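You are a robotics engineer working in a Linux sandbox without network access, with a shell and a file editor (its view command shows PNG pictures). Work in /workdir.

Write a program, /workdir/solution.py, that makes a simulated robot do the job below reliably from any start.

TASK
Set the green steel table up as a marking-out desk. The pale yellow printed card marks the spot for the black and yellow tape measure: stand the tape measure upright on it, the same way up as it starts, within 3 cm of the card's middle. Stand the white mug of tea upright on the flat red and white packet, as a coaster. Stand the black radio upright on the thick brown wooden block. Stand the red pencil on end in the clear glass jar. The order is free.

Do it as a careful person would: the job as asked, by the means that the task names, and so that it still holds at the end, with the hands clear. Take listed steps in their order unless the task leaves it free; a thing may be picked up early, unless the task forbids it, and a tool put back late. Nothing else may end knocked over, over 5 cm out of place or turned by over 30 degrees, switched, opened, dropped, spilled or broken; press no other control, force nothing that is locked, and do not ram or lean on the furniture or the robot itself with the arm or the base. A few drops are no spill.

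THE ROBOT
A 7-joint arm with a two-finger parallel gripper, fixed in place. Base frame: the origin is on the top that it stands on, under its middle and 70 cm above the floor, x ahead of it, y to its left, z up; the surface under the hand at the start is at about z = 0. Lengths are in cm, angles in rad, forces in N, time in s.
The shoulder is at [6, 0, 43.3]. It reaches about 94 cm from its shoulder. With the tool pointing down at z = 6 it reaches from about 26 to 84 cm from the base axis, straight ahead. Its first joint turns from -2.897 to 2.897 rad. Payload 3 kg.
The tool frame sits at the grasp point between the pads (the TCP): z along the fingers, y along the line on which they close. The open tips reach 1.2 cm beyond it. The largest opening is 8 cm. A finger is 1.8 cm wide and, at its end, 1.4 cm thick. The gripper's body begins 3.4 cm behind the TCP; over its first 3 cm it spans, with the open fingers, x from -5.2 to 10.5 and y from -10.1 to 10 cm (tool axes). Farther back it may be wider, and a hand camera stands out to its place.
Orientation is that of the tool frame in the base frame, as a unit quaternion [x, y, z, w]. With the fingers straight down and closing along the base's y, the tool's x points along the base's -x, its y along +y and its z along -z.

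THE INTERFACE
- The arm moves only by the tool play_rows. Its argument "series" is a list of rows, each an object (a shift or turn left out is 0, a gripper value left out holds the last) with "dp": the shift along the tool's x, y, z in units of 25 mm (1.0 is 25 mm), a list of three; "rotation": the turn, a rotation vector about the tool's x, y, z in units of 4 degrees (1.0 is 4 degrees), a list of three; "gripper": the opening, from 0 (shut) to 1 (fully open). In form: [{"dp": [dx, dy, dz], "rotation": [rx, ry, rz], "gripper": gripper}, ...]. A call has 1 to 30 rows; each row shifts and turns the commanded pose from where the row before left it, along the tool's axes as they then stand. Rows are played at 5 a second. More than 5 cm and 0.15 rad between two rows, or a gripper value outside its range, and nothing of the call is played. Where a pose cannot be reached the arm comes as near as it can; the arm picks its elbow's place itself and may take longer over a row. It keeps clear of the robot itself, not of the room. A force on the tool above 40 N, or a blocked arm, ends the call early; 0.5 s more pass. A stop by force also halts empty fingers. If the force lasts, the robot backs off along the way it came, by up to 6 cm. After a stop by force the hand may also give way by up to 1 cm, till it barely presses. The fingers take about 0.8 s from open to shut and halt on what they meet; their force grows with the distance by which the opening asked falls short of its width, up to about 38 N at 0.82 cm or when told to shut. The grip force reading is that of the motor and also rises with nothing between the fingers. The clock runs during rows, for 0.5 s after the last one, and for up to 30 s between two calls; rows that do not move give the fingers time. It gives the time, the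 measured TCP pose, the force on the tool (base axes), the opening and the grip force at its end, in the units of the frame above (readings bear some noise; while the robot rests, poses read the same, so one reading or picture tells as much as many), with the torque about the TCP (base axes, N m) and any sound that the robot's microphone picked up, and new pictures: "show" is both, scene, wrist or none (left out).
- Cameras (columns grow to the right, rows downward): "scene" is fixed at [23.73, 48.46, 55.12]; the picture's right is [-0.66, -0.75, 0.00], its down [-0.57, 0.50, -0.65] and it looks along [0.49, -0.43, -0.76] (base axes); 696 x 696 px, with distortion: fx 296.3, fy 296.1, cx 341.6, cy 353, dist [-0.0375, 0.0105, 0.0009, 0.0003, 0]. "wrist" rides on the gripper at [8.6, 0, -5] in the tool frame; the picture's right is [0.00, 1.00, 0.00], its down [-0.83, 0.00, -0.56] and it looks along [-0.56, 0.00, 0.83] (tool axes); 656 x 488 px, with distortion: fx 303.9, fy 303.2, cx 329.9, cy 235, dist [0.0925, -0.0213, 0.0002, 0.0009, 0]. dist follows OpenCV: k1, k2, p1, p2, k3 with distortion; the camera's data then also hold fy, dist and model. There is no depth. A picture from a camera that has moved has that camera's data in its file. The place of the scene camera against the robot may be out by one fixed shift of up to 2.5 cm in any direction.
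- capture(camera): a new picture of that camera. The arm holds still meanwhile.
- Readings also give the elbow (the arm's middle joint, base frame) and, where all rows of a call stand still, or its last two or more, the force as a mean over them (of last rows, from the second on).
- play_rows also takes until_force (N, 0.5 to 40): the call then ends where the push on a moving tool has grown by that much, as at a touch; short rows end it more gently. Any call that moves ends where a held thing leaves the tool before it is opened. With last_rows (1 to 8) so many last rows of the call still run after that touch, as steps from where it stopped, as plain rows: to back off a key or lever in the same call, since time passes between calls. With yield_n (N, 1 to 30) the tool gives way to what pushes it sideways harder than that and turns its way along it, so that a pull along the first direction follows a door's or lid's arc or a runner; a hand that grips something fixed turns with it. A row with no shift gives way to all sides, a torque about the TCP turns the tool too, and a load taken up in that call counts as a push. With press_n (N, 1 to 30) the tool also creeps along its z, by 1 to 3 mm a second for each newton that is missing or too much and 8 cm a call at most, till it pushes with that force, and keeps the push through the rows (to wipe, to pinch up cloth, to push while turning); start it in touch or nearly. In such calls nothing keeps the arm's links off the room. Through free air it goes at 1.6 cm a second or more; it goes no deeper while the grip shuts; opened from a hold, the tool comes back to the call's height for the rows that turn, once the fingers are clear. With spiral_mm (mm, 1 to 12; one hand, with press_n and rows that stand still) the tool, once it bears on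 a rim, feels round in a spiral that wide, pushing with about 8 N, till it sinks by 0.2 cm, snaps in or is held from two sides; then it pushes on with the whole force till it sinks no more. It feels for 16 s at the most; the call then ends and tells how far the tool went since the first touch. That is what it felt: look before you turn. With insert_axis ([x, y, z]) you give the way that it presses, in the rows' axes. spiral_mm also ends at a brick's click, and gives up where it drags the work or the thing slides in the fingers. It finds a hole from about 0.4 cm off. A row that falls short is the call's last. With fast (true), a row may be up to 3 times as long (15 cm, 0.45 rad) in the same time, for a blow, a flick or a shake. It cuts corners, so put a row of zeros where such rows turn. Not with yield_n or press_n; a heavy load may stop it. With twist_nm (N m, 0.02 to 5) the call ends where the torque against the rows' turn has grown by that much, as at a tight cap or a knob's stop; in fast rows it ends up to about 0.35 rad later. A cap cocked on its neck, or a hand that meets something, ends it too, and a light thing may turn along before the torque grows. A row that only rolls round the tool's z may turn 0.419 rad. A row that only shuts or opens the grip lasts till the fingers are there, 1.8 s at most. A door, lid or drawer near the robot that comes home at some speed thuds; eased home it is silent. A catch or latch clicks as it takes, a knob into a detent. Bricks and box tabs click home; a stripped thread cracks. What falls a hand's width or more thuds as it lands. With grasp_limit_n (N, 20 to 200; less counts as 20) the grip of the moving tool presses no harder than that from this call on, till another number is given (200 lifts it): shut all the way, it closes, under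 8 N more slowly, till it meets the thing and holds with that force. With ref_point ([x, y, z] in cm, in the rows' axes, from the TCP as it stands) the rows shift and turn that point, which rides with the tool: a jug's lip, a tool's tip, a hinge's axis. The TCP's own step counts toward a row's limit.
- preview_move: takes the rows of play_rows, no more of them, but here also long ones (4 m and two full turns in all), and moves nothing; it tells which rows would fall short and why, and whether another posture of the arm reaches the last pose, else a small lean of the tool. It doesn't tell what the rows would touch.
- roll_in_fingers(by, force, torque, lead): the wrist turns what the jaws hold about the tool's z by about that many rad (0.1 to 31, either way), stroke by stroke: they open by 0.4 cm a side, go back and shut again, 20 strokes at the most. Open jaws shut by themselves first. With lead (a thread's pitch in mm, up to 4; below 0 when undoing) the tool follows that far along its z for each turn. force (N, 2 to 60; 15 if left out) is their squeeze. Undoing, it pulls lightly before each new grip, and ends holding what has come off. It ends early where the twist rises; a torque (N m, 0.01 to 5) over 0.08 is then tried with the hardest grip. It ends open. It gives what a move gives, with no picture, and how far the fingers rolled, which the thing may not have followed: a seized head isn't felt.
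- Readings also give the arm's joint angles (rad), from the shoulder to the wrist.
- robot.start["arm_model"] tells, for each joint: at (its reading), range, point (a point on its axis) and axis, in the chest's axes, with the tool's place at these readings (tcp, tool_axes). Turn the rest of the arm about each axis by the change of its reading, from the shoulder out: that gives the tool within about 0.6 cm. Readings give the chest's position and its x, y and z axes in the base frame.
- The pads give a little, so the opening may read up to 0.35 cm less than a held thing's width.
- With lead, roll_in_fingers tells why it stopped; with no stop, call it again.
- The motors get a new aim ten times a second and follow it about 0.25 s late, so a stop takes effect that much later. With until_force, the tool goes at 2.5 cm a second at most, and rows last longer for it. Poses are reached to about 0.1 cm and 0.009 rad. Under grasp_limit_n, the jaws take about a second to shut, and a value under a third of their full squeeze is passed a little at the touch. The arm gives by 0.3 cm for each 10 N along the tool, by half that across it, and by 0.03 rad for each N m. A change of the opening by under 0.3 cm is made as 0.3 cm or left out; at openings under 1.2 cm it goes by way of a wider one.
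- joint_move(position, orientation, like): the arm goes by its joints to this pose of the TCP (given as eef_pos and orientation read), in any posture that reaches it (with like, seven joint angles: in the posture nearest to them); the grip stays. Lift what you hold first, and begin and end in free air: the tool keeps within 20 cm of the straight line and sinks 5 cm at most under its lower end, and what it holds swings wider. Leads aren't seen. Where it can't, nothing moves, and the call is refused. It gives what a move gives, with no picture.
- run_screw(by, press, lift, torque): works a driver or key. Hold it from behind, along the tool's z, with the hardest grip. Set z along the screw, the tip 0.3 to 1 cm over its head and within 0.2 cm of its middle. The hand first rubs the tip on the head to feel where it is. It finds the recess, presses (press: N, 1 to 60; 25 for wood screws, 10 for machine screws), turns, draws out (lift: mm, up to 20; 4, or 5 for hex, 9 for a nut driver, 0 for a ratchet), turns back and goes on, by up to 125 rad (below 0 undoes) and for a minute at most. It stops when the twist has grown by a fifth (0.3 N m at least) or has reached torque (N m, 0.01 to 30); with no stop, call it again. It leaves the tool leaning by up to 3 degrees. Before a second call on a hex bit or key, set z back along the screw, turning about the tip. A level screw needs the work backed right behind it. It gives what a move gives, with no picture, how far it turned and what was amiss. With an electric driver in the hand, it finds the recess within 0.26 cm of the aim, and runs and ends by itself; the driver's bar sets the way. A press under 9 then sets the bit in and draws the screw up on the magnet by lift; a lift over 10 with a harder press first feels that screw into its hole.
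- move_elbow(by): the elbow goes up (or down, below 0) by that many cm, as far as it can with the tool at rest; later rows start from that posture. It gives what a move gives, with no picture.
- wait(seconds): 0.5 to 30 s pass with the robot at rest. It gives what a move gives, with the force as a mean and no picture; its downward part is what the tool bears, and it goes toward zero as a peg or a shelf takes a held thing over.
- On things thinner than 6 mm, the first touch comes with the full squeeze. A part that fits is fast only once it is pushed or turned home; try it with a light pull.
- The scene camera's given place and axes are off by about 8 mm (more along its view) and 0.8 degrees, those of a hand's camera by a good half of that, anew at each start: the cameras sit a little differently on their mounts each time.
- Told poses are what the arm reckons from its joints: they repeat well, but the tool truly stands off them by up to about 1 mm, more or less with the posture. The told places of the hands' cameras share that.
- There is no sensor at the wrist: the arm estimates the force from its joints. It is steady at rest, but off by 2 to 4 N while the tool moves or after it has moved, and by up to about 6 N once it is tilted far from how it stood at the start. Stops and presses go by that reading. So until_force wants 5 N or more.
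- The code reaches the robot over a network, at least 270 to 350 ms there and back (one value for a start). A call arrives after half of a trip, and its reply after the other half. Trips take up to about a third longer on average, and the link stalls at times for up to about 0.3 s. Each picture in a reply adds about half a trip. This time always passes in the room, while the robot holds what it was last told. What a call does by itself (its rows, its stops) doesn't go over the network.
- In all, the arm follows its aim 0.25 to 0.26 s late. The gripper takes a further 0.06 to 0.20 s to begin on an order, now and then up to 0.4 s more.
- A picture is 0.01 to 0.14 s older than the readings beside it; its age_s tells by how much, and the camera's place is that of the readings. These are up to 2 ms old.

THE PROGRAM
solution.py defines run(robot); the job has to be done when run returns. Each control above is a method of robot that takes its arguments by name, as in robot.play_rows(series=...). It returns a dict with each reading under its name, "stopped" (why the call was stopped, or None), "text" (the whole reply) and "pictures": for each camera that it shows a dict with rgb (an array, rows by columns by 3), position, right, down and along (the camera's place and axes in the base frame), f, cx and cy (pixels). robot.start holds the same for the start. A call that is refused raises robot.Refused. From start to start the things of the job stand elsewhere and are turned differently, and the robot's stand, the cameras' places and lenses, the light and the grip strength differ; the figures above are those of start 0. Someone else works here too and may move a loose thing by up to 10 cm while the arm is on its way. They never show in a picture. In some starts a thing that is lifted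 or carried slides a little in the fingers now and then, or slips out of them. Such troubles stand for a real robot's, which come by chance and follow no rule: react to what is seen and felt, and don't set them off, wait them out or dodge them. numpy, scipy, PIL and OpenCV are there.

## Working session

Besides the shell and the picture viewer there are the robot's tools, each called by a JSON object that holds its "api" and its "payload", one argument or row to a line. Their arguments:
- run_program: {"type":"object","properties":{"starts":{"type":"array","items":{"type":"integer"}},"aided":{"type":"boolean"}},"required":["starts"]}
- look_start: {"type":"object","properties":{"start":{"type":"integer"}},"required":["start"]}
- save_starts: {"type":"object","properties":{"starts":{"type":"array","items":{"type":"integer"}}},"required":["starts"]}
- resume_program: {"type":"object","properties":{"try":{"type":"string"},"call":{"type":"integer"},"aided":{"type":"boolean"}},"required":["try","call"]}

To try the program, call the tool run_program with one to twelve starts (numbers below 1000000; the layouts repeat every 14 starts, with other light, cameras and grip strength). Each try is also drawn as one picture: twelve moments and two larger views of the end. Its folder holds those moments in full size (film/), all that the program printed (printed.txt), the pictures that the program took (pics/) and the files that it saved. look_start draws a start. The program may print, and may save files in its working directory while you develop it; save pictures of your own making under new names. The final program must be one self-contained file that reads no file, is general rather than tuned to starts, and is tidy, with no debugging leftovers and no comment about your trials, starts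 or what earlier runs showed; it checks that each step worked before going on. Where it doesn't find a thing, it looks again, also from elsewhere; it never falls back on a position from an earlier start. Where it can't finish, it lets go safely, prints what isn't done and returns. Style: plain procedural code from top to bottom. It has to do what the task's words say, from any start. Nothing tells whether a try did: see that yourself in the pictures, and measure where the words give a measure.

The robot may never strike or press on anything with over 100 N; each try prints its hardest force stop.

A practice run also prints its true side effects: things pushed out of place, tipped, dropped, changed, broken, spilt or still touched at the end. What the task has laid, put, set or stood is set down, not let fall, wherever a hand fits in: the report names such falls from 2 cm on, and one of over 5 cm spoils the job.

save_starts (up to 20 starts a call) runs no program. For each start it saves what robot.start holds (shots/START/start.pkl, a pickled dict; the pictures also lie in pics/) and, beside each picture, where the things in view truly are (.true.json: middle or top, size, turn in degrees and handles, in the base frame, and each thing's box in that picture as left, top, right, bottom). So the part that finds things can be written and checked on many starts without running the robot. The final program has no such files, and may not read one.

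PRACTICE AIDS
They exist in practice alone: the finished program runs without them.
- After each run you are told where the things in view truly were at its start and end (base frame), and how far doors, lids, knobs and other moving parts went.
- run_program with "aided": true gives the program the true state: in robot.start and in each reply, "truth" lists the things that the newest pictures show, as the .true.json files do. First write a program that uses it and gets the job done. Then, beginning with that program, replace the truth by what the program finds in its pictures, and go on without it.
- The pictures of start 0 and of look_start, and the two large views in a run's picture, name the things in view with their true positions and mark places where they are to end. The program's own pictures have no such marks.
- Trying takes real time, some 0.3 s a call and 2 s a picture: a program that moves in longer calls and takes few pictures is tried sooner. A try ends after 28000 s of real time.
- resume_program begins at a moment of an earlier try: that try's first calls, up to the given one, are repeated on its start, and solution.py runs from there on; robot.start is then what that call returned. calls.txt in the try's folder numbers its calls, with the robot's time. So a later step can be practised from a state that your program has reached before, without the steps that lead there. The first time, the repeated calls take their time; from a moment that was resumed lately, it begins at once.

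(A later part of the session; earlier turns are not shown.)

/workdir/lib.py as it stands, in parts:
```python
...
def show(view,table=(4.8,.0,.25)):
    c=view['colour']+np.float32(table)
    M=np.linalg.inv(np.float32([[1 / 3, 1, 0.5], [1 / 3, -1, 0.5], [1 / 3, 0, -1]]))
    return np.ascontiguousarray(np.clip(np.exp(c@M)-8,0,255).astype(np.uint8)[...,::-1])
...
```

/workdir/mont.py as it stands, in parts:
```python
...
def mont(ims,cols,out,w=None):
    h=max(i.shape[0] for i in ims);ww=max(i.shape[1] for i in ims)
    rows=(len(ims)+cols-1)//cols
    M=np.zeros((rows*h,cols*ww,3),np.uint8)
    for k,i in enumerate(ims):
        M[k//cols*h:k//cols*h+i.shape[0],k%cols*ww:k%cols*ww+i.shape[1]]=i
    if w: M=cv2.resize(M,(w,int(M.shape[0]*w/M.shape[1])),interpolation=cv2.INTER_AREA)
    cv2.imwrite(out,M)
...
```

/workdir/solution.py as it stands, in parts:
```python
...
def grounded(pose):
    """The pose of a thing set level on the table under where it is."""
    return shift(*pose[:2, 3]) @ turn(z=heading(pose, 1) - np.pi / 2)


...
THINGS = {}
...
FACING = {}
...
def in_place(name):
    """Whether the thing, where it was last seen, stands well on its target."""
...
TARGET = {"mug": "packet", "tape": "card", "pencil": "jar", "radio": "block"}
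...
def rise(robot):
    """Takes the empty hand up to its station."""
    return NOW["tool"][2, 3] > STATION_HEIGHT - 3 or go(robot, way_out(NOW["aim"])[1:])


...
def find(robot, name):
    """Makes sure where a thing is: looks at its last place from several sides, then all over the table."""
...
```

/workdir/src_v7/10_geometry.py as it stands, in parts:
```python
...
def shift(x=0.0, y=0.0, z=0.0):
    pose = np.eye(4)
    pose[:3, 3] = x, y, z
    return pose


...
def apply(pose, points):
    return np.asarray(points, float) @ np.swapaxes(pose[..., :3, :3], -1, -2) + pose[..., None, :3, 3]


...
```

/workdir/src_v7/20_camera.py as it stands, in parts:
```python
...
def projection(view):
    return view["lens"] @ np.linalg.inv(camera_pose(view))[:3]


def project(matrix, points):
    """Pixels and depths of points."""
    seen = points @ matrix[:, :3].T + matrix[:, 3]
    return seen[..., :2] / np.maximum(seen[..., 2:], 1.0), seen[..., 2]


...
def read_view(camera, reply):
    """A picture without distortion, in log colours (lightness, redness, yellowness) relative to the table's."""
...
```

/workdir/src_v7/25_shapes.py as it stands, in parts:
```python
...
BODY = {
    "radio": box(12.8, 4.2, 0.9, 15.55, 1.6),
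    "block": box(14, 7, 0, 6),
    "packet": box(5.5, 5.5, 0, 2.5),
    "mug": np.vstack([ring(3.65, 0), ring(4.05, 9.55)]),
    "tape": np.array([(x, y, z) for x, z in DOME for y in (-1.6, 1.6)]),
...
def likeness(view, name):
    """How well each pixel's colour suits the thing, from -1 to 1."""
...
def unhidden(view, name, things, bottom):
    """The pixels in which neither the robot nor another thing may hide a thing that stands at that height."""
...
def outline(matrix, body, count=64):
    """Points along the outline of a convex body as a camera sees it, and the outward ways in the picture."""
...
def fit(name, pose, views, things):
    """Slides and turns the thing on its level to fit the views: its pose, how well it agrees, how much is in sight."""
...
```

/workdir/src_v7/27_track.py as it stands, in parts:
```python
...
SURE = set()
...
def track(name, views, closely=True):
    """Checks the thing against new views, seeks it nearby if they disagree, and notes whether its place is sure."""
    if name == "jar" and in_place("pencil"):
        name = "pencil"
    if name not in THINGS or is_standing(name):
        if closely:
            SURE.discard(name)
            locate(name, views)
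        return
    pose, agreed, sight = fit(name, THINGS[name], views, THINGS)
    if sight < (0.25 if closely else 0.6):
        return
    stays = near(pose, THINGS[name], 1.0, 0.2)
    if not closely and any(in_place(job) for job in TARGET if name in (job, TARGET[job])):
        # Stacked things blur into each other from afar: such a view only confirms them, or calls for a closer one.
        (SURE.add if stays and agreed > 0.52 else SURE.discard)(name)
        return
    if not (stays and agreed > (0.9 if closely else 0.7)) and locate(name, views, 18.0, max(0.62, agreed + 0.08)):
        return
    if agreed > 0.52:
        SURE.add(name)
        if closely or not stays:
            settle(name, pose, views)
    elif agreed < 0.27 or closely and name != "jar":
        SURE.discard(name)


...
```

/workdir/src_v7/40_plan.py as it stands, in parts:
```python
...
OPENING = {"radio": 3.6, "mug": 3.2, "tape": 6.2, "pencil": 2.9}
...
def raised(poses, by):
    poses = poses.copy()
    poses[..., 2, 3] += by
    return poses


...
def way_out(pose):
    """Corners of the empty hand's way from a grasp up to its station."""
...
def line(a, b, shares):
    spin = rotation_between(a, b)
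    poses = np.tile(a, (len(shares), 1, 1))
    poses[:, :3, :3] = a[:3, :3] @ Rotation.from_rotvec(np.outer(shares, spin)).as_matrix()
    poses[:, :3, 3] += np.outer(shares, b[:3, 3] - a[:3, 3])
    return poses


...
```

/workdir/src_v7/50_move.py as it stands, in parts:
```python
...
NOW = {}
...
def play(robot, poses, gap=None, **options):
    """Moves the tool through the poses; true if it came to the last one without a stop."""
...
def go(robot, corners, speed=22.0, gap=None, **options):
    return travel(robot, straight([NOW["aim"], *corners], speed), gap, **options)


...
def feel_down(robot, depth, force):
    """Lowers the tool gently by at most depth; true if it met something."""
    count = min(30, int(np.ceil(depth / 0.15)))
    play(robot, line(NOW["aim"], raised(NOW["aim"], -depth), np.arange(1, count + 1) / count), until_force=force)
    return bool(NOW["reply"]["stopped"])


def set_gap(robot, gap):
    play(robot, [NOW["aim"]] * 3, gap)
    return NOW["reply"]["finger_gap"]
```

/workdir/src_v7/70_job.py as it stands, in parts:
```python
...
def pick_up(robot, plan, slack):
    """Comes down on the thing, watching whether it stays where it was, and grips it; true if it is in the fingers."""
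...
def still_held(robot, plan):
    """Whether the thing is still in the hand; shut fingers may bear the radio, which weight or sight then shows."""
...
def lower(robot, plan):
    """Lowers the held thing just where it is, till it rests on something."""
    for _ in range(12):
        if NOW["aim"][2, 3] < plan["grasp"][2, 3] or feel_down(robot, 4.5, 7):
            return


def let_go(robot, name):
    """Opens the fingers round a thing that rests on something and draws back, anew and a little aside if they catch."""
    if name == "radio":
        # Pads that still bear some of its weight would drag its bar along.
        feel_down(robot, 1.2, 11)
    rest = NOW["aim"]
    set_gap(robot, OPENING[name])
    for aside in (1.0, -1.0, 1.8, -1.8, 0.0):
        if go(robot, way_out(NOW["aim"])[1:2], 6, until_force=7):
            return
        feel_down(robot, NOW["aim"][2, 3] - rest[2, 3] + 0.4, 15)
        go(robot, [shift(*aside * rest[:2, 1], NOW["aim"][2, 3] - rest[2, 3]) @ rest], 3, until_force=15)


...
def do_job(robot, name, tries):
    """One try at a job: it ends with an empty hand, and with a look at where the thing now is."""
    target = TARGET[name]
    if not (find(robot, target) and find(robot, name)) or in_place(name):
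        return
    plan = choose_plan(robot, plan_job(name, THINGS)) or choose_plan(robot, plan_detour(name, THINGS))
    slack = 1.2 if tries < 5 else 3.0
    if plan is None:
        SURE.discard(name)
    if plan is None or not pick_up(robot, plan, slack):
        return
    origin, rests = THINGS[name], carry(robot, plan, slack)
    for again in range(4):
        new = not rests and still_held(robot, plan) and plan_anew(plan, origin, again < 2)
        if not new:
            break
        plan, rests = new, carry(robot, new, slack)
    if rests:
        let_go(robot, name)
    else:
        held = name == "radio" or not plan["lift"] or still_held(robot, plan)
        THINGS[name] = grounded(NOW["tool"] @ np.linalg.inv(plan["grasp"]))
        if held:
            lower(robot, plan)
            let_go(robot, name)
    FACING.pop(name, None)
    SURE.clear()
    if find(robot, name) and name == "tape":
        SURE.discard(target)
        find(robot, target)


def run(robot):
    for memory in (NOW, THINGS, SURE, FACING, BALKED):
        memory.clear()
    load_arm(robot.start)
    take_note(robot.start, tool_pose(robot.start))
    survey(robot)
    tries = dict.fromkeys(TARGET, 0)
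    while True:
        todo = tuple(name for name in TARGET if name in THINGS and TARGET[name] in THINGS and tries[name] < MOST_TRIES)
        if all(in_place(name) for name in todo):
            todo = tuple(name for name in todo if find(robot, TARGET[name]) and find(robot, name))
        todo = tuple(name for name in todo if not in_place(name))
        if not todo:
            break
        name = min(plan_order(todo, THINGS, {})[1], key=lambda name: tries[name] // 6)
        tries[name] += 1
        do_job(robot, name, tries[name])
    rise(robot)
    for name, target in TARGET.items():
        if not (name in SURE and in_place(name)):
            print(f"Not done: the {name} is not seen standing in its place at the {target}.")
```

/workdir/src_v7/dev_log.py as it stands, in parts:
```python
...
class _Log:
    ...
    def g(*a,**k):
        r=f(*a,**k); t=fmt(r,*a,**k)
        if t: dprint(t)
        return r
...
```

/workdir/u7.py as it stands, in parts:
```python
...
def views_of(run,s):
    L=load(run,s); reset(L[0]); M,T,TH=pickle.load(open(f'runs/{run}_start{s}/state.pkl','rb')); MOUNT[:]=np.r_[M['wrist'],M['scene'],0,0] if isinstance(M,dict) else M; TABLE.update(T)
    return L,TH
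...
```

```bash
cd /workdir; grep -n "mug\|PICK\|JOB" runs/031_start206/dev.txt | cut -c1-170 | head -90
```

```text
16:  LOCATE mug True (72.1 -48.0 0.0 y-144)
33:PICK radio True
54:JOB radio try 1 in_place True cpu 55
67:PICK pencil True
90:JOB pencil try 1 in_place True cpu 72
92:PLAN mug->packet c2.5 g[ 1.  -3.6  7.2] ax[-0. -0. -1.] lift5 place(67.0 -29.5 9.7 y-114)
95:  track mug sure q0.91 s1.53 (72.0 -48.0 0.0 y-144)
98:  track mug sure q0.82 s1.11 (72.1 -47.9 0.0 y-144)
101:  track mug UNSURE q0.49 s0.55 (72.1 -47.9 0.0 y-144)
102:PICK mug False
103:JOB mug try 1 in_place False cpu 80
107:  track mug sure q0.91 s2.00 (72.1 -48.0 0.0 y-144)
109:PLAN mug->packet c2.5 g[ 1.  -3.6  7.2] ax[-0. -0. -1.] lift5 place(67.0 -29.5 9.7 y-114)
112:  track mug sure q0.90 s1.55 (72.1 -48.0 0.0 y-144)
115:  track mug sure q0.83 s1.11 (72.1 -47.9 0.0 y-144)
118:  track mug UNSURE q0.50 s0.56 (72.1 -47.9 0.0 y-144)
119:PICK mug False
120:JOB mug try 2 in_place False cpu 88
124:  track mug sure q0.90 s2.00 (72.1 -48.0 0.0 y-144)
126:PLAN mug->packet c2.5 g[ 1.  -3.6  7.2] ax[-0. -0. -1.] lift5 place(67.0 -29.5 9.7 y-114)
129:  track mug sure q0.91 s1.53 (72.1 -48.0 0.0 y-144)
132:  track mug sure q0.79 s1.11 (72.1 -47.9 0.0 y-144)
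135:  track mug UNSURE q0.48 s0.56 (72.1 -47.9 0.0 y-144)
136:PICK mug False
137:JOB mug try 3 in_place False cpu 96
141:  track mug sure q0.91 s2.00 (72.1 -48.0 0.0 y-144)
143:PLAN mug->packet c2.5 g[ 1.  -3.6  7.2] ax[-0. -0. -1.] lift5 place(67.0 -29.5 9.7 y-114)
146:  track mug sure q0.91 s1.55 (72.1 -48.0 0.0 y-144)
149:  track mug sure q0.84 s1.11 (72.1 -47.9 0.0 y-144)
152:  track mug UNSURE q0.49 s0.56 (72.1 -47.9 0.0 y-144)
153:PICK mug False
154:JOB mug try 4 in_place False cpu 104
158:  track mug sure q0.90 s2.00 (72.1 -48.0 0.0 y-144)
160:PLAN mug->packet c2.5 g[ 1.  -3.6  7.2] ax[-0. -0. -1.] lift5 place(67.0 -29.5 9.7 y-114)
163:  track mug sure q0.91 s1.55 (72.1 -48.0 0.0 y-144)
166:  track mug sure q0.82 s1.09 (72.1 -47.9 0.0 y-144)
169:  track mug UNSURE q0.49 s0.55 (72.1 -47.9 0.0 y-144)
170:PICK mug False
171:JOB mug try 5 in_place False cpu 111
175:  track mug sure q0.89 s2.00 (72.1 -48.0 0.0 y-144)
177:PLAN mug->packet c2.5 g[ 1.  -3.6  7.2] ax[-0. -0. -1.] lift5 place(67.0 -29.5 9.7 y-114)
180:  track mug sure q0.90 s1.53 (72.1 -48.0 0.0 y-144)
183:  track mug sure q0.81 s1.09 (72.1 -47.9 0.0 y-144)
186:  track mug UNSURE q0.47 s0.55 (72.1 -47.9 0.0 y-144)
187:PICK mug False
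188:JOB mug try 6 in_place False cpu 120
202:PICK tape True
230:JOB tape try 1 in_place True cpu 129
232:PLAN mug->packet c2.5 g[ 1.  -3.6  7.2] ax[-0. -0. -1.] lift5 place(67.0 -29.5 9.7 y-114)
235:  track mug sure q0.92 s1.53 (72.1 -48.0 0.0 y-144)
238:  track mug sure q0.82 s1.11 (72.1 -47.9 0.0 y-144)
241:  track mug sure q0.55 s0.56 (72.1 -47.9 0.0 y-144)
243:PICK mug True
263:CARRY mug->packet True dz 0.24
269:  track mug sure q0.82 s2.00 (70.3 -30.9 2.5 y-99)
270:JOB mug try 7 in_place True cpu 133
```

```bash
cd /workdir; sed -n 93,101p runs/031_start206/dev.txt | cut -c1-120; cat > u75.py <<'E'
from u7 import *
L,TH=views_of('031',206)
o=[]
ns=[r['n'] for r in L if r.get('pictures') and r.get('n')]
import sys
for r in L:
    if r.get('n') in map(int,sys.argv[1:]):
        T=r['things']
        for cam in ('wrist','scene'):
            v=read_view(cam,r); P=T['mug']
            print(r['n'],cam,np.round(fit('mug',P,[v],T)[1:],2))
            im=show(v).copy()
            free=unhidden(v,'mug',T,0)
            im=(im*(0.5+0.5*free[...,None])).astype(np.uint8)
            px,_=project(projection(v),apply(P,BODY['mug']))
            lk=cv2.cvtColor(((likeness(v,'mug')+1)*127).astype(np.uint8),cv2.COLOR_GRAY2BGR)
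            cv2.polylines(lk,[cv2.convexHull(px.astype(np.int32))],True,(255,0,255))
            if cam=='scene':
                c=px.mean(0).astype(int); c=np.clip(c,(82,61),(696-82,696-61)); im=cv2.resize(im[c[1]-61:c[1]+61,c[0]-82:c[0]+82],(656,488)); lk=cv2.resize(lk[c[1]-61:c[1]+61,c[0]-82:c[0]+82],(656,488))
            o+= [cv2.resize(im,None,fx=.7,fy=.7),cv2.resize(lk,None,fx=.7,fy=.7)]
mont(o,2,'v/a.png')
E
grep -n "both" runs/031_start206/dev.txt | sed -n 14,24p | cut -c1-60
```

```text
   #62 play_ 13  t208 [69.15, -45.69, 16.2] F [0.9, 0.1, 0.0] gap 3.2 q [-0.6, 1.1, -0.0, 1.0, 0.0, 1.0, -1.5]
   #63 play_ 1 both t209 [69.16, -45.67, 16.22] F [1.0, 0.2, 0.3] gap 3.2 q [-0.6, 1.1, -0.0, 1.0, 0.0, 1.0, -1.5]
  track mug sure q0.91 s1.53 (72.0 -48.0 0.0 y-144)
   #64 play_ 8  t213 [69.15, -45.62, 11.4] F [0.6, 0.3, 0.6] gap 3.2 q [-0.6, 1.2, -0.0, 0.9, 0.0, 1.0, -1.5]
   #65 play_ 1 both t214 [69.16, -45.62, 11.43] F [0.5, 0.5, 1.0] gap 3.2 q [-0.6, 1.2, -0.0, 0.9, 0.0, 1.0, -1.5]
  track mug sure q0.82 s1.11 (72.1 -47.9 0.0 y-144)
   #66 play_ 7  t218 [69.16, -45.57, 7.19] F [1.4, 0.0, 0.0] gap 3.2 q [-0.6, 1.3, -0.0, 0.8, 0.0, 1.0, -1.5]
   #67 play_ 1 both t219 [69.16, -45.57, 7.2] F [1.4, -0.1, 0.0] gap 3.2 q [-0.6, 1.3, -0.0, 0.8, 0.0, 1.0, -1.5]
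  track mug UNSURE q0.49 s0.55 (72.1 -47.9 0.0 y-144)
75:   #51 play_ 1 both t168 [66.57, -15.09, 20.98] F [1.9, -
79:   #54 play_ 1 both t179 [66.81, -15.13, 10.09] F [1.9, 0
87:   #59 play_ 1 both t193 [64.49, -13.77, 39.97] F [0.1, 1
94:   #63 play_ 1 both t209 [69.16, -45.67, 16.22] F [1.0, 0
97:   #65 play_ 1 both t214 [69.16, -45.62, 11.43] F [0.5, 0
100:   #67 play_ 1 both t219 [69.16, -45.57, 7.2] F [1.4, -0
106:   #70 play_ 1 both t232 [58.17, -40.41, 40.02] F [1.4, 
111:   #74 play_ 1 both t241 [69.17, -45.56, 16.18] F [-0.1,
114:   #76 play_ 1 both t246 [69.21, -45.54, 11.43] F [1.4, 
117:   #78 play_ 1 both t250 [69.19, -45.57, 7.24] F [-0.5, 
123:   #81 play_ 1 both t265 [58.19, -40.41, 40.03] F [2.0, 
```

```bash
cd /workdir; OMP_NUM_THREADS=1 python u75.py 67
```

```text
67 wrist [0.47 0.55]
67 scene [0. 0.]
```

View /workdir/v/a.png

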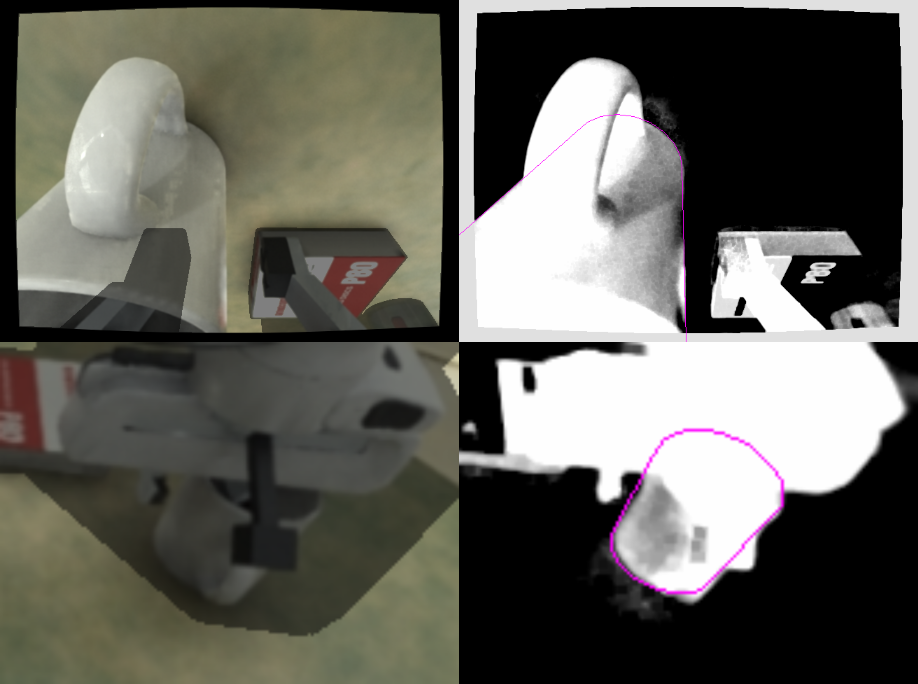

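```bash
cd /workdir; cat > u76.py <<'E'
import glob,re,collections,numpy as np
d=collections.defaultdict(list)
for f in sorted(glob.glob('runs/0[23]*_start*/dev.txt')):
    t=open(f).read()
    for m in re.finditer(r'  track (\w+) (\w+) q(\S+) s(\S+) .*\n(?:   #\d+ play_ 3 .*\n)*PICK (\w+) (\w+)',t):
        if float(m[4])>=.25: d[m[1]].append((float(m[3]),f[5:17],m[2],m[4]))
for k,v in d.items():
    v.sort(); seen=set(); o=[]
    for x in v:
        if x[1] not in seen: seen.add(x[1]); o.append('%.2f %s %s'%(x[0],x[1].replace('_start',':'),x[2][0]))
    print(k,len(v),o[:12])
E
python u76.py
```

```text
pencil 83 ['0.00 020:152 s', '0.00 020:155 s', '0.00 026:173 s', '0.00 026:176 s', '0.00 027:185 s', '0.00 028:190 s', '0.00 028:192 s', '0.00 029:10/ s', '0.00 029:13/ U', '0.00 031:203 s', '0.61 027:178 s', '0.68 020:164 s']
mug 81 ['0.47 031:206 U', '0.54 031:200 s', '0.56 020:159 s', '0.57 031:198 s', '0.63 026:173 s', '0.67 029:10/ s', '0.67 030:10/ s', '0.68 027:187 s', '0.69 027:184 s', '0.69 027:188 s', '0.70 026:175 s', '0.70 030:2/d s']
radio 63 ['0.29 031:205 U', '0.65 027:185 s', '0.66 026:173 s', '0.72 029:1/d s', '0.74 028:190 s', '0.75 020:161 s', '0.75 027:177 s', '0.76 027:187 s', '0.77 027:184 s', '0.77 028:192 s', '0.78 031:197 s', '0.78 031:204 s']
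tape 79 ['0.82 020:161 s', '0.82 027:186 s', '0.82 031:199 s', '0.82 031:200 s', '0.83 026:175 s', '0.84 020:152 s', '0.86 028:194 s', '0.87 031:203 s', '0.88 027:181 s', '0.88 027:183 s', '0.88 028:181 s', '0.88 031:205 s']
```

```bash
cd /workdir; python - <<'E'
import re
def sub(f,a,b):
    t=open(f).read(); assert t.count(a)==1,(f,a,t.count(a)); open(f,'w').write(t.replace(a,b))
sub('src/27_track.py','''    elif agreed < 0.27 or closely and name != "jar":
        SURE.discard(name)
''','''    elif agreed < 0.27 or closely and not (name == "jar" or name == "mug" and stays):
        # The clear jar shows but faintly, and from close by the mug's handle hides much of its outline.
        SURE.discard(name)
''')
sub('src/50_move.py','''def set_gap(robot, gap):
    play(robot, [NOW["aim"]] * 3, gap)
    return NOW["reply"]["finger_gap"]''','''def set_gap(robot, gap, lift=0.0):
    """Moves the fingers, anew if a stop halts them, while the tool rises by the lift; gives the opening."""
    poses = line(NOW["aim"], raised(NOW["aim"], lift), np.array([0.5, 1, 1]))
    for _ in range(3):
        if play(robot, poses, gap):
            break
    return NOW["reply"]["finger_gap"]''')
sub('src/70_job.py','''    """Opens the fingers round a thing that rests on something and draws back, anew and a little aside if they catch."""
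    if name == "radio":
        # Pads that still bear some of its weight would drag its bar along.
        feel_down(robot, 1.2, 11)
    rest = NOW["aim"]
    set_gap(robot, OPENING[name])
    for aside in (1.0, -1.0, 1.8, -1.8, 0.0):
        if go(robot, way_out(NOW["aim"])[1:2], 6, until_force=7):
            return
        feel_down(robot, NOW["aim"][2, 3] - rest[2, 3] + 0.4, 15)
        go(robot, [shift(*aside * rest[:2, 1], NOW["aim"][2, 3] - rest[2, 3]) @ rest], 3, until_force=15)
''','''    """Opens the fingers round a resting thing and draws back, a little aside if they catch; true once they are free."""
    gap, lift = OPENING[name], 0.0
    if name == "radio":
        # The pads shed all its weight, lest they drag its bar along, and then open just clear of its top.
        feel_down(robot, 1.2, 11)
        lift = 0.12 + gap / 2 * abs(NOW["aim"][2, 1])
    rest = raised(NOW["aim"], lift)
    set_gap(robot, gap, lift)
    for aside in (1.0, -1.0, 1.8, -1.8, 0.0, 0.0):
        if set_open(robot, gap) and go(robot, way_out(NOW["aim"])[1:2], 6, gap, until_force=7):
            return True
        feel_down(robot, NOW["aim"][2, 3] - rest[2, 3] + 0.4, 15)
        go(robot, [shift(*aside * rest[:2, 1], NOW["aim"][2, 3] - rest[2, 3]) @ rest], 3, gap, until_force=15)
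    return False
''')
E
grep -n "let_go" src/*.py; grep -B3 -A14 "CARRY radio->block True" runs/031_start201/dev.txt | cut -c1-170;  grep -A12 "CARRY radio->block True" runs/027_start187/dev.txt | cut -c1-170
```

```text
src/70_job.py:164:def let_go(robot, name):
src/70_job.py:209:        let_go(robot, name)
src/70_job.py:215:            let_go(robot, name)
src/x_rel.py:7:    let_go(robot,'radio'); rise(robot)
src/x_slide.py:18:                    carry(L,plan,1.2); let_go(L,plan); THINGS['pencil']=plan['goal']; SURE.clear(); find(L,'pencil'); break
   #58 play_ 30  t180 [46.99, 73.29, 23.03] F [1.2, 0.9, -0.5] gap 0.0 q [1.0, 1.2, 0.1, 0.7, -0.1, 1.0, -2.1] stopped in row 23: the force on the tool changed by as much
   #59 play_ 1 both t181 [47.02, 73.17, 23.04] F [-1.2, 2.2, 0.6] gap 0.0 q [1.0, 1.2, 0.1, 0.7, -0.1, 1.0, -2.1]
  track block sure q0.00 s0.00 (47.0 74.7 0.0 y0)
CARRY radio->block True dz -0.47
   #60 play_ 8  t184 [47.04, 73.19, 23.02] F [0.7, 1.4, 0.8] gap 0.0 q [1.0, 1.2, 0.1, 0.7, -0.1, 1.0, -2.1] stopped in row 7: the force on the tool changed by as much as
   #61 play_ 3  t186 [46.97, 73.21, 23.34] F [-0.9, 0.6, 4.1] gap 3.56 q [1.0, 1.2, 0.1, 0.7, -0.1, 1.0, -2.1]
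   #62 play_ 7  t188 [46.94, 73.05, 24.88] F [-1.3, 1.6, 1.0] gap 3.65 q [1.0, 1.2, 0.1, 0.8, -0.1, 1.0, -2.1] stopped in row 4: the force on the tool changed by as much 
   #63 play_ 16  t192 [46.93, 73.15, 23.28] F [-2.8, 0.6, 13.5] gap 3.63 q [1.0, 1.2, 0.1, 0.7, -0.1, 1.0, -2.1]
   #64 play_ 4  t193 [46.95, 72.3, 23.16] F [-2.4, 1.0, 10.4] gap 3.56 q [1.0, 1.1, 0.1, 0.8, -0.1, 1.0, -2.1]
   #65 play_ 7  t195 [47.03, 72.13, 23.32] F [0.2, 1.7, 0.7] gap 3.63 q [1.0, 1.1, 0.1, 0.9, -0.1, 1.0, -2.1] stopped in row 4: the force on the tool changed by as much a
   #66 play_ 5  t197 [47.06, 72.23, 23.17] F [-1.1, -0.3, 9.3] gap 3.63 q [1.0, 1.1, 0.1, 0.8, -0.1, 1.0, -2.1]
   #67 play_ 7  t200 [47.07, 73.53, 23.39] F [-0.2, -10.0, 11.0] gap 3.92 q [1.0, 1.4, 0.1, 0.4, -0.1, 1.2, -2.1]
   #68 play_ 7  t202 [46.86, 73.59, 26.76] F [0.6, 0.4, -0.8] gap 3.6 q [1.0, 1.2, 0.0, 0.7, -0.0, 1.1, -2.1]
   #69 play_ 13  t206 [38.11, 57.8, 38.96] F [0.5, 0.7, 0.2] gap 3.6 q [1.0, 0.3, 0.1, 1.9, -0.0, 0.8, -2.1]
   #70 joint 0  t211 [36.42, 58.6, 39.98] F [0.6, 1.2, -0.1] gap 3.6 q [1.1, 0.4, -0.0, 1.5, 0.2, 1.3, 1.0]
   #71 play_ 1 both t212 [36.42, 58.61, 40.01] F [0.5, 1.2, -0.2] gap 3.6 q [1.1, 0.4, -0.0, 1.5, 0.2, 1.3, 1.0]
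  track radio sure q0.94 s0.78 (47.2 74.4 6.0 y-1)
JOB radio try 1 in_place True cpu 65
CARRY radio->block True dz -0.33
   #56 play_ 8  t181 [46.97, 73.38, 23.08] F [1.6, 1.6, 1.8] gap 0.0 q [1.0, 1.2, 0.0, 0.7, -0.0, 1.0, 1.1] stopped in row 8: the force on the tool changed by as much as 
   #57 play_ 3  t183 [46.94, 73.38, 23.42] F [-0.4, 1.2, 6.6] gap 3.59 q [1.0, 1.2, 0.0, 0.7, -0.0, 1.0, 1.1]
   #58 play_ 7  t185 [47.0, 73.21, 23.62] F [1.0, 1.9, 3.6] gap 3.63 q [1.0, 1.2, 0.0, 0.7, -0.0, 1.0, 1.1] stopped in row 3: the force on the tool changed by as much as 
   #59 play_ 7  t187 [46.96, 73.29, 23.31] F [0.7, 0.4, 12.5] gap 3.63 q [1.0, 1.2, 0.0, 0.7, -0.0, 1.0, 1.1]
   #60 play_ 5  t189 [46.96, 73.77, 23.31] F [-1.9, -7.7, 13.8] gap 3.7 q [1.1, 1.3, 0.0, 0.5, -0.0, 1.1, 1.1] out of reach, approached as far as the arm can: row 4 (row 
   #61 play_ 7  t192 [46.75, 73.69, 26.78] F [0.4, 0.2, -0.2] gap 3.59 q [1.1, 1.2, 0.0, 0.7, -0.0, 1.1, 1.1]
   #62 play_ 13  t195 [37.79, 57.43, 39.89] F [1.4, 0.4, 0.1] gap 3.59 q [1.0, 0.3, 0.1, 1.9, -0.0, 0.8, 1.1]
   #63 joint 0  t197 [36.2, 58.67, 40.03] F [1.2, 0.0, 0.2] gap 3.59 q [1.0, 0.4, 0.0, 1.7, 0.2, 1.1, 1.5]
   #64 play_ 1 both t198 [36.2, 58.67, 40.04] F [1.2, 0.2, 0.0] gap 3.59 q [1.0, 0.4, 0.0, 1.7, 0.2, 1.1, 1.5]
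  track radio sure q0.84 s2.00 (47.6 74.9 6.0 y0)
JOB radio try 1 in_place True cpu 59
   #65 joint 0  t212 [47.19, 16.65, 39.99] F [0.7, 1.0, 1.3] gap 3.59 q [0.4, -0.3, -0.1, 2.5, -0.0, 1.0, -2.7]
```

```bash
cd /workdir; cat > u77.py <<'E'
import glob,re
for f in sorted(glob.glob('runs/0[123]*_start*/dev.txt')):
    t=open(f).read()
    for m in re.finditer(r'CARRY (\w+)->\w+ True dz \S+\n((?:   #.*play_.*\n)+)',t):
        L=m[2].strip().split('\n'); k=1 if m[1]=='radio' else 0
        st=[l for l in L[k+1:] if 'stopped in' in l]
        if st:
            z0=float(re.search(r'\[.*?, .*?, (.*?)\] F',L[k])[1])
            print(f[5:17],'L%d'%(int(re.search(r'start(\d+)',f)[1])%14),m[1],len(st),[(round(float(re.search(r'\[.*?, .*?, (.*?)\] F',l)[1])-z0,1),re.search(r'row (\d+)',l)[1]) for l in st], re.findall(r'PLAN %s\S* c\S+ g(\[.*?\]) ax(\[.*?\])'%m[1],t[:m.start()])[-1:])
E
python u77.py | cut -c1-200
```

```text
014_start133 L7 radio 1 [(0.1, '3')] [('[ 0.  -0.1 17.3]', '[-0.09 -0.09 -0.99]')]
020_start159 L5 radio 2 [(0.4, '3'), (-0.2, '4')] [('[ 0.   0.2 17.5]', '[ 0.09  0.17 -0.98]')]
026_start173 L5 radio 2 [(0.3, '3'), (-0.1, '4')] [('[ 0.   0.2 17.5]', '[ 0.09  0.17 -0.98]')]
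027_start187 L5 radio 1 [(0.2, '3')] [('[ 0.   0.2 17.5]', '[ 0.09  0.17 -0.98]')]
031_start201 L5 radio 2 [(1.5, '4'), (-0.0, '4')] [('[ 0.   0.2 17.5]', '[ 0.09  0.17 -0.98]')]
031_start205 L9 radio 5 [(0.5, '3'), (0.1, '3'), (0.4, '3'), (0.5, '4'), (0.5, '4')] [('[ 0.  0. 17.]', '[ 0.  0. -1.]')]
```

```bash
cd /workdir; python - <<'E'
def sub(f,a,b):
    t=open(f).read(); assert t.count(a)==1,(f,a,t.count(a)); open(f,'w').write(t.replace(a,b))
sub('src/70_job.py','''    for aside in (1.0, -1.0, 1.8, -1.8, 0.0, 0.0):
        if set_open(robot, gap) and go(robot, way_out(NOW["aim"])[1:2], 6, gap, until_force=7):
            return True
        feel_down(robot, NOW["aim"][2, 3] - rest[2, 3] + 0.4, 15)
        go(robot, [shift(*aside * rest[:2, 1], NOW["aim"][2, 3] - rest[2, 3]) @ rest], 3, gap, until_force=15)
    return False
''','''    for aside in (0.0, 0.8, -0.8, 1.6, -1.6, 0.0):
        if go(robot, way_out(NOW["aim"])[1:2], 6, gap, until_force=7):
            return True
        back = raised(NOW["aim"], rest[2, 3] - NOW["aim"][2, 3])
        go(robot, [back, shift(*aside * rest[:2, 1], 0) @ rest], 3, gap, until_force=15)
    return False
''')
sub('src/70_job.py','''    """One try at a job: it ends with an empty hand, and with a look at where the thing now is."""
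    target = TARGET[name]
    if not (find(robot, target) and find(robot, name)) or in_place(name):
        return
''','''    """One try at a job, ending with a look at where the thing now is; false only if the hand is left caught."""
    target = TARGET[name]
    if not (find(robot, target) and find(robot, name)) or in_place(name):
        return True
''')
sub('src/70_job.py','''    if plan is None or not pick_up(robot, plan, slack):
        return
''','''    if plan is None or not pick_up(robot, plan, slack):
        return True
''')
sub('src/70_job.py','''    if rests:
        let_go(robot, name)
    else:
        held = name == "radio" or not plan["lift"] or still_held(robot, plan)
        THINGS[name] = grounded(NOW["tool"] @ np.linalg.inv(plan["grasp"]))
        if held:
            lower(robot, plan)
            let_go(robot, name)
    FACING.pop(name, None)
    SURE.clear()
    if find(robot, name) and name == "tape":
        SURE.discard(target)
        find(robot, target)
''','''    held = rests or name == "radio" or not plan["lift"] or still_held(robot, plan)
    if not rests:
        THINGS[name] = grounded(NOW["tool"] @ np.linalg.inv(plan["grasp"]))
        if held:
            lower(robot, plan)
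    if held and not let_go(robot, name):
        return False
    FACING.pop(name, None)
    SURE.clear()
    if find(robot, name) and name == "tape":
        SURE.discard(target)
        find(robot, target)
    return True
''')
sub('src/70_job.py','''        do_job(robot, name, tries[name])
    rise(robot)
    for name, target in TARGET.items():
        if not (name in SURE and in_place(name)):
''','''        if not do_job(robot, name, tries[name]):
            print(f"Not done: the open fingers do not come free of the {name}.")
            break
    for name, target in TARGET.items():
        if not (name in SURE and in_place(name)):
''')
sub('src/70_job.py','''        if not todo:
            break
''','''        if not todo:
            rise(robot)
            break
''')
E
sed -n '/^def let_go/,$p' src/70_job.py; ./mk.sh; python -c "import ast;ast.parse(open('solution.py').read())"
```

```text
def let_go(robot, name):
    """Opens the fingers round a resting thing and draws back, a little aside if they catch; true once they are free."""
    gap, lift = OPENING[name], 0.0
    if name == "radio":
        # The pads shed all its weight, lest they drag its bar along, and then open just clear of its top.
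        feel_down(robot, 1.2, 11)
        lift = 0.12 + gap / 2 * abs(NOW["aim"][2, 1])
    rest = raised(NOW["aim"], lift)
    set_gap(robot, gap, lift)
    for aside in (0.0, 0.8, -0.8, 1.6, -1.6, 0.0):
        if go(robot, way_out(NOW["aim"])[1:2], 6, gap, until_force=7):
            return True
        back = raised(NOW["aim"], rest[2, 3] - NOW["aim"][2, 3])
        go(robot, [back, shift(*aside * rest[:2, 1], 0) @ rest], 3, gap, until_force=15)
    return False


def plan_anew(plan, origin, onward):
    """A new way for the thing in the hand: on to its target if that is safe, else down onto a clear spot."""
    name, target = plan["name"], plan["target"]
    here = [dict(plan, start=NOW["aim"], joints=np.array(NOW["reply"]["joint angles"]), cost=0.0)]
    plans = plan_carry(here, THINGS, target) if onward and target in SURE else []
    if not plans:
        plans = plan_carry(here, THINGS, None, [(origin, 4.0), *free_spots(name, THINGS, (0.0,))], not plan["lift"])
    return plans[0] if plans else None


def do_job(robot, name, tries):
    """One try at a job, ending with a look at where the thing now is; false only if the hand is left caught."""
    target = TARGET[name]
    if not (find(robot, target) and find(robot, name)) or in_place(name):
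        return True
    plan = choose_plan(robot, plan_job(name, THINGS)) or choose_plan(robot, plan_detour(name, THINGS))
    slack = 1.2 if tries < 5 else 3.0
    if plan is None:
        SURE.discard(name)
    if plan is None or not pick_up(robot, plan, slack):
        return True
    origin, rests = THINGS[name], carry(robot, plan, slack)
    for again in range(4):
        new = not rests and still_held(robot, plan) and plan_anew(plan, origin, again < 2)
        if not new:
            break
        plan, rests = new, carry(robot, new, slack)
    held = rests or name == "radio" or not plan["lift"] or still_held(robot, plan)
    if not rests:
        THINGS[name] = grounded(NOW["tool"] @ np.linalg.inv(plan["grasp"]))
        if held:
            lower(robot, plan)
    if held and not let_go(robot, name):
        return False
    FACING.pop(name, None)
    SURE.clear()
    if find(robot, name) and name == "tape":
        SURE.discard(target)
        find(robot, target)
    return True


def run(robot):
    for memory in (NOW, THINGS, SURE, FACING, BALKED):
        memory.clear()
    load_arm(robot.start)
    take_note(robot.start, tool_pose(robot.start))
    survey(robot)
    tries = dict.fromkeys(TARGET, 0)
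    while True:
        todo = tuple(name for name in TARGET if name in THINGS and TARGET[name] in THINGS and tries[name] < MOST_TRIES)
        if all(in_place(name) for name in todo):
            todo = tuple(name for name in todo if find(robot, TARGET[name]) and find(robot, name))
        todo = tuple(name for name in todo if not in_place(name))
        if not todo:
            rise(robot)
            break
        name = min(plan_order(todo, THINGS, {})[1], key=lambda name: tries[name] // 6)
        tries[name] += 1
        if not do_job(robot, name, tries[name]):
            print(f"Not done: the open fingers do not come free of the {name}.")
            break
    for name, target in TARGET.items():
        if not (name in SURE and in_place(name)):
            print(f"Not done: the {name} is not seen standing in its place at the {target}.")
1618 ../solution.py
```

{"api": "run_program", "payload": {
  "starts": [205,206,201,215,208,209,210,213]
}}

```text
start 205: the program ran to its end; ended at 317 s after 115 calls; force stops 0; side effects: none; picture: runs/032_start205/film.png
truly, at the start (base frame, cm): tape measure middle [47.5, -58.7, 3.3], turned 0.0 degrees; job card middle [48.0, -51.8, 0.0], turned 0.0 degrees; mug middle [62.2, -63.9, 4.8], turned -144.0 degrees; disc packet middle [73.2, -48.3, 1.3], turned -47.0 degrees; radio middle [40.6, 1.4, 9.6], turned -79.0 degrees; timber offcut middle [69.5, -15.7, 3.0], turned -74.0 degrees; carpenter pencil middle [46.5, -42.2, 0.4], turned 173.0 degrees; brush jar top [51.6, -25.2, 0.4], turned 55.0 degrees; long timber middle [-9.5, -32.8, 1.3], turned 1.0 degrees; long timber middle [-9.5, -48.8, 1.3], turned 1.0 degrees
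truly, at the end (base frame, cm): tape measure middle [48.0, -51.7, 3.4], turned 0.0 degrees; job card middle [48.0, -51.8, 0.0], turned 0.0 degrees; mug middle [71.8, -49.3, 7.2], turned -138.0 degrees; disc packet middle [73.2, -48.3, 1.2], turned -47.0 degrees; radio middle [70.2, -15.5, 15.6], turned -75.0 degrees; timber offcut middle [69.5, -15.7, 3.0], turned -74.0 degrees; carpenter pencil middle [51.6, -25.2, 5.9], turned 99.0 degrees; brush jar top [51.6, -25.2, 0.4], turned 55.0 degrees; radio volume knob middle [66.6, -21.9, 11.6], turned to 0.0 degrees (shut 0.0, open 270.0); radio tuning knob middle [67.9, -26.4, 11.6], turned to 0.0 degrees (shut 0.0, open 270.0); brush jar middle [51.6, -25.2, 4.5], turned 55.0 degrees
truly, parts that move: radio tuning knob turns from 0 (shut) to 270 (open) degrees: 0 at the start, 0 to 0 on the way, 0 at the end; radio volume knob turns from 0 (shut) to 270 (open) degrees: 0 at the start, 0 to 0 on the way, 0 at the end

start 206: the program ran to its end; ended at 331 s after 121 calls; force stops 0; side effects: none; picture: runs/032_start206/film.png
truly, at the start (base frame, cm): tape measure middle [48.1, -31.5, 3.3], turned 0.0 degrees; job card middle [52.7, -60.4, 0.0], turned -66.0 degrees; mug middle [70.7, -49.1, 4.8], turned -144.0 degrees; disc packet middle [70.4, -31.1, 1.3], turned -129.0 degrees; radio middle [43.5, 0.2, 9.6], turned -15.0 degrees; timber offcut middle [77.5, 0.0, 3.0], turned 0.0 degrees; carpenter pencil middle [51.7, -21.5, 0.4], turned 73.0 degrees; brush jar top [66.7, -14.3, 0.4], turned -28.0 degrees; radio volume knob middle [47.2, -6.1, 5.6], turned to 0.0 degrees (shut 0.0, open 270.0); radio tuning knob middle [51.8, -7.3, 5.6], turned to 0.0 degrees (shut 0.0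, open 270.0); brush jar middle [66.7, -14.3, 4.5], turned -28.0 degrees
truly, at the end (base frame, cm): tape measure middle [52.9, -60.3, 3.4], turned -6.0 degrees; job card middle [52.7, -60.4, 0.0], turned -66.0 degrees; mug middle [69.1, -31.9, 7.2], turned -130.0 degrees; disc packet middle [70.4, -31.1, 1.2], turned -129.0 degrees; radio middle [77.6, 0.9, 15.6], turned -1.0 degrees; timber offcut middle [77.5, 0.0, 3.0], turned 0.0 degrees; carpenter pencil middle [67.0, -14.0, 5.9], turned -28.0 degrees; brush jar top [66.7, -14.3, 0.4], turned -28.0 degrees; radio volume knob middle [82.7, -4.3, 11.6], turned to 0.0 degrees (shut 0.0, open 270.0); brush jar middle [66.7, -14.3, 4.5], turned -28.0 degrees; radio tuning knob middle [87.4, -4.3, 11.6], turned to 0.0 degrees (shut 0.0, open 270.0)
truly, parts that move: radio volume knob turns from 0 (shut) to 270 (open) degrees: 0 at the start, 0 to 0 on the way, 0 at the end; radio tuning knob turns from 0 (shut) to 270 (open) degrees: 0 at the start, 0 to 0 on the way, 0 at the end

start 201: the program ran to its end; ended at 384 s after 134 calls; force stops 0; side effects: none; picture: runs/032_start201/film.png
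truly, at the start (base frame, cm): tape measure middle [47.2, 16.6, 3.3], turned 0.0 degrees; job card middle [27.0, 30.7, 0.0], turned 92.0 degrees; mug middle [31.8, 10.3, 4.8], turned 14.0 degrees; disc packet middle [43.8, 37.6, 1.3], turned -118.0 degrees; radio middle [15.0, 75.9, 9.6], turned 0.0 degrees; timber offcut middle [47.0, 74.7, 3.0], turned 0.0 degrees; carpenter pencil middle [25.6, 43.9, 0.4], turned 165.0 degrees; brush jar top [38.5, 54.9, 0.4], turned 178.0 degrees; brush jar middle [38.5, 54.9, 4.5], turned 178.0 degrees
truly, at the end (base frame, cm): tape measure middle [27.1, 30.7, 3.4], turned 31.0 degrees; job card middle [27.0, 30.7, 0.0], turned 91.0 degrees; mug middle [45.7, 38.3, 7.2], turned 13.0 degrees; disc packet middle [43.8, 37.6, 1.2], turned -118.0 degrees; radio middle [47.2, 73.8, 15.6], turned -1.0 degrees; timber offcut middle [47.0, 74.7, 3.0], turned 0.0 degrees; carpenter pencil middle [39.5, 55.4, 5.9], turned 27.0 degrees; brush jar top [38.5, 54.9, 0.4], turned 178.0 degrees; radio volume knob middle [52.3, 68.6, 11.6], turned to 0.0 degrees (shut 0.0, open 270.0); radio tuning knob middle [57.0, 68.5, 11.6], turned to 0.0 degrees (shut 0.0, open 270.0); brush jar middle [38.5, 54.9, 4.5], turned 178.0 degrees
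truly, parts that move: radio volume knob turns from 0 (shut) to 270 (open) degrees: 0 at the start, 0 to 0 on the way, 0 at the end; radio tuning knob turns from 0 (shut) to 270 (open) degrees: 0 at the start, 0 to 0 on the way, 0 at the end

start 215: the program ran to its end; ended at 331 s after 125 calls; force stops 0; side effects: none; picture: runs/032_start215/film.png
truly, at the start (base frame, cm): tape measure middle [47.2, 16.6, 3.3], turned 0.0 degrees; job card middle [27.0, 30.7, 0.0], turned 92.0 degrees; mug middle [31.8, 10.3, 4.8], turned 14.0 degrees; disc packet middle [43.8, 37.6, 1.3], turned -118.0 degrees; radio middle [15.0, 75.9, 9.6], turned 0.0 degrees; timber offcut middle [47.0, 74.7, 3.0], turned 0.0 degrees; carpenter pencil middle [25.6, 43.9, 0.4], turned 165.0 degrees; brush jar top [38.5, 54.9, 0.4], turned 178.0 degrees
truly, at the end (base frame, cm): tape measure middle [27.1, 30.7, 3.4], turned 31.0 degrees; job card middle [27.0, 30.7, 0.0], turned 92.0 degrees; mug middle [45.6, 38.3, 7.2], turned 16.0 degrees; disc packet middle [43.8, 37.6, 1.2], turned -118.0 degrees; radio middle [47.7, 74.3, 15.6], turned -1.0 degrees; timber offcut middle [47.0, 74.7, 3.0], turned 0.0 degrees; carpenter pencil middle [38.1, 55.2, 5.9], turned 149.0 degrees; brush jar top [38.5, 54.9, 0.4], turned 178.0 degrees; radio volume knob middle [52.8, 69.0, 11.6], turned to 0.0 degrees (shut 0.0, open 270.0); brush jar middle [38.5, 54.9, 4.5], turned 178.0 degrees; radio tuning knob middle [57.5, 69.0, 11.6], turned to 0.0 degrees (shut 0.0, open 270.0)
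truly, parts that move: radio volume knob turns from 0 (shut) to 270 (open) degrees: 0 at the start, 0 to 0 on the way, 0 at the end; radio tuning knob turns from 0 (shut) to 270 (open) degrees: 0 at the start, 0 to 0 on the way, 0 at the end

start 208: the program ran to its end; ended at 378 s after 144 calls; force stops 0; side effects: none; picture: runs/032_start208/film.png
truly, at the start (base frame, cm): tape measure middle [21.9, -62.7, 3.3], turned 0.0 degrees; job card middle [25.3, -38.1, 0.0], turned 64.0 degrees; mug middle [44.3, -63.2, 4.8], turned -38.0 degrees; disc packet middle [44.6, -45.4, 1.3], turned 41.0 degrees; radio middle [29.0, 9.3, 9.6], turned -178.0 degrees; timber offcut middle [67.0, 12.7, 3.0], turned -38.0 degrees; carpenter pencil middle [46.2, -15.7, 0.4], turned 177.0 degrees; brush jar top [67.1, -27.8, 0.4], turned 115.0 degrees; brush jar middle [67.1, -27.8, 4.5], turned 115.0 degrees
truly, at the end (base frame, cm): tape measure middle [25.2, -38.0, 3.4], turned 4.0 degrees; job card middle [25.3, -38.1, 0.0], turned 64.0 degrees; mug middle [45.8, -45.8, 7.2], turned -25.0 degrees; disc packet middle [44.6, -45.4, 1.2], turned 41.0 degrees; radio middle [67.5, 12.5, 15.6], turned 142.0 degrees; timber offcut middle [67.0, 12.7, 3.0], turned -38.0 degrees; carpenter pencil middle [66.7, -26.4, 5.7], turned 101.0 degrees; brush jar top [67.1, -27.8, 0.4], turned 115.0 degrees; brush jar middle [67.1, -27.8, 4.5], turned 115.0 degrees
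truly, parts that move: radio volume knob turns from 0 (shut) to 270 (open) degrees: 0 at the start, 0 to 0 on the way, 0 at the end; radio tuning knob turns from 0 (shut) to 270 (open) degrees: 0 at the start, 0 to 0 on the way, 0 at the end

start 209: the program ran to its end; ended at 321 s after 120 calls; force stops 0; side effects: none; picture: runs/032_start209/film.png
truly, at the start (base frame, cm): tape measure middle [41.8, -64.8, 3.3], turned 0.0 degrees; job card middle [43.3, -54.8, 0.0], turned -62.0 degrees; mug middle [62.9, -62.5, 4.8], turned 155.0 degrees; disc packet middle [64.0, -43.1, 1.3], turned 23.0 degrees; radio middle [35.3, -6.3, 9.6], turned -4.0 degrees; timber offcut middle [71.7, 4.8, 3.0], turned 170.0 degrees; carpenter pencil middle [69.4, -29.8, 0.4], turned 34.0 degrees; brush jar top [47.4, -20.6, 0.4], turned 114.0 degrees; radio tuning knob middle [44.8, -12.1, 5.6], turned to 0.0 degrees (shut 0.0, open 270.0); radio volume knob middle [40.1, -11.8, 5.6], turned to 0.0 degrees (shut 0.0, open 270.0); brush jar middle [47.4, -20.6, 4.5], turned 114.0 degrees
truly, at the end (base frame, cm): tape measure middle [43.3, -54.8, 3.4], turned -2.0 degrees; job card middle [43.3, -54.8, 0.0], turned -62.0 degrees; mug middle [62.0, -43.6, 7.2], turned 173.0 degrees; disc packet middle [64.0, -43.1, 1.2], turned 23.0 degrees; radio middle [70.7, 6.0, 15.6], turned -11.0 degrees; timber offcut middle [71.7, 4.8, 3.0], turned 170.0 degrees; carpenter pencil middle [47.4, -20.8, 5.9], turned -86.0 degrees; brush jar top [47.4, -20.6, 0.4], turned 114.0 degrees; brush jar middle [47.4, -20.6, 4.5], turned 114.0 degrees
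truly, parts that move: radio tuning knob turns from 0 (shut) to 270 (open) degrees: 0 at the start, 0 to 0 on the way, 0 at the end; radio volume knob turns from 0 (shut) to 270 (open) degrees: 0 at the start, 0 to 0 on the way, 0 at the end

start 210: the program ran to its end; ended at 391 s after 145 calls; force stops 0; side effects: none; picture: runs/032_start210/film.png
truly, at the start (base frame, cm): tape measure middle [36.1, -13.2, 3.3], turned -45.0 degrees; job card middle [38.6, 11.3, 0.0], turned -102.0 degrees; mug middle [46.8, -5.3, 4.8], turned 98.0 degrees; disc packet middle [57.6, 7.4, 1.3], turned 50.0 degrees; radio middle [64.3, 43.2, 9.6], turned -45.0 degrees; timber offcut middle [86.1, 19.7, 3.0], turned -45.0 degrees; carpenter pencil middle [49.1, 18.6, 0.4], turned 153.0 degrees; brush jar top [66.4, 16.5, 0.4], turned 6.0 degrees
truly, at the end (base frame, cm): tape measure middle [38.6, 11.4, 3.4], turned 3.0 degrees; job card middle [38.6, 11.3, 0.0], turned -102.0 degrees; mug middle [56.8, 9.2, 7.2], turned 120.0 degrees; disc packet middle [57.6, 7.4, 1.2], turned 50.0 degrees; radio middle [86.5, 20.1, 15.6], turned -46.0 degrees; timber offcut middle [86.1, 19.7, 3.0], turned -45.0 degrees; carpenter pencil middle [66.8, 15.5, 5.7], turned -80.0 degrees; brush jar top [66.4, 16.5, 0.4], turned 6.0 degrees; radio volume knob middle [86.5, 12.7, 11.6], turned to 0.0 degrees (shut 0.0, open 270.0); brush jar middle [66.4, 16.5, 4.5], turned 6.0 degrees; radio tuning knob middle [89.8, 9.4, 11.6], turned to 0.0 degrees (shut 0.0, open 270.0)
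truly, parts that move: radio volume knob turns from 0 (shut) to 270 (open) degrees: 0 at the start, 0 to 0 on the way, 0 at the end; radio tuning knob turns from 0 (shut) to 270 (open) degrees: 0 at the start, 0 to 0 on the way, 0 at the end

start 213: the program ran to its end; ended at 374 s after 131 calls; force stops 0; side effects: none; picture: runs/032_start213/film.png
truly, at the start (base frame, cm): tape measure middle [84.1, -10.9, 3.3], turned 45.0 degrees; job card middle [67.3, 8.3, 0.0], turned 53.0 degrees; mug middle [86.2, 9.4, 4.8], turned -49.0 degrees; disc packet middle [72.3, 30.9, 1.3], turned -155.0 degrees; radio middle [22.7, 23.7, 9.6], turned -98.0 degrees; timber offcut middle [39.5, 57.8, 3.0], turned -14.0 degrees; carpenter pencil middle [55.2, 17.5, 0.4], turned 92.0 degrees; brush jar top [55.6, 35.3, 0.4], turned -29.0 degrees; brush jar middle [55.6, 35.3, 4.5], turned -29.0 degrees
truly, at the end (base frame, cm): tape measure middle [67.4, 8.5, 3.4], turned 53.0 degrees; job card middle [67.3, 8.3, 0.0], turned 53.0 degrees; mug middle [73.6, 29.8, 7.2], turned -37.0 degrees; disc packet middle [72.3, 30.9, 1.2], turned -155.0 degrees; radio middle [40.0, 57.7, 15.6], turned -14.0 degrees; timber offcut middle [39.5, 57.8, 3.0], turned -14.0 degrees; carpenter pencil middle [55.8, 35.1, 5.9], turned 135.0 degrees; brush jar top [55.6, 35.4, 0.4], turned -29.0 degrees; radio tuning knob middle [48.3, 50.4, 11.6], turned to 0.0 degrees (shut 0.0, open 270.0); brush jar middle [55.6, 35.4, 4.5], turned -29.0 degrees; radio volume knob middle [43.8, 51.5, 11.6], turned to 0.0 degrees (shut 0.0, open 270.0)
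truly, parts that move: radio volume knob turns from 0 (shut) to 270 (open) degrees: 0 at the start, 0 to 0 on the way, 0 at the end; radio tuning knob turns from 0 (shut) to 270 (open) degrees: 0 at the start, 0 to 0 on the way, 0 at the end
```

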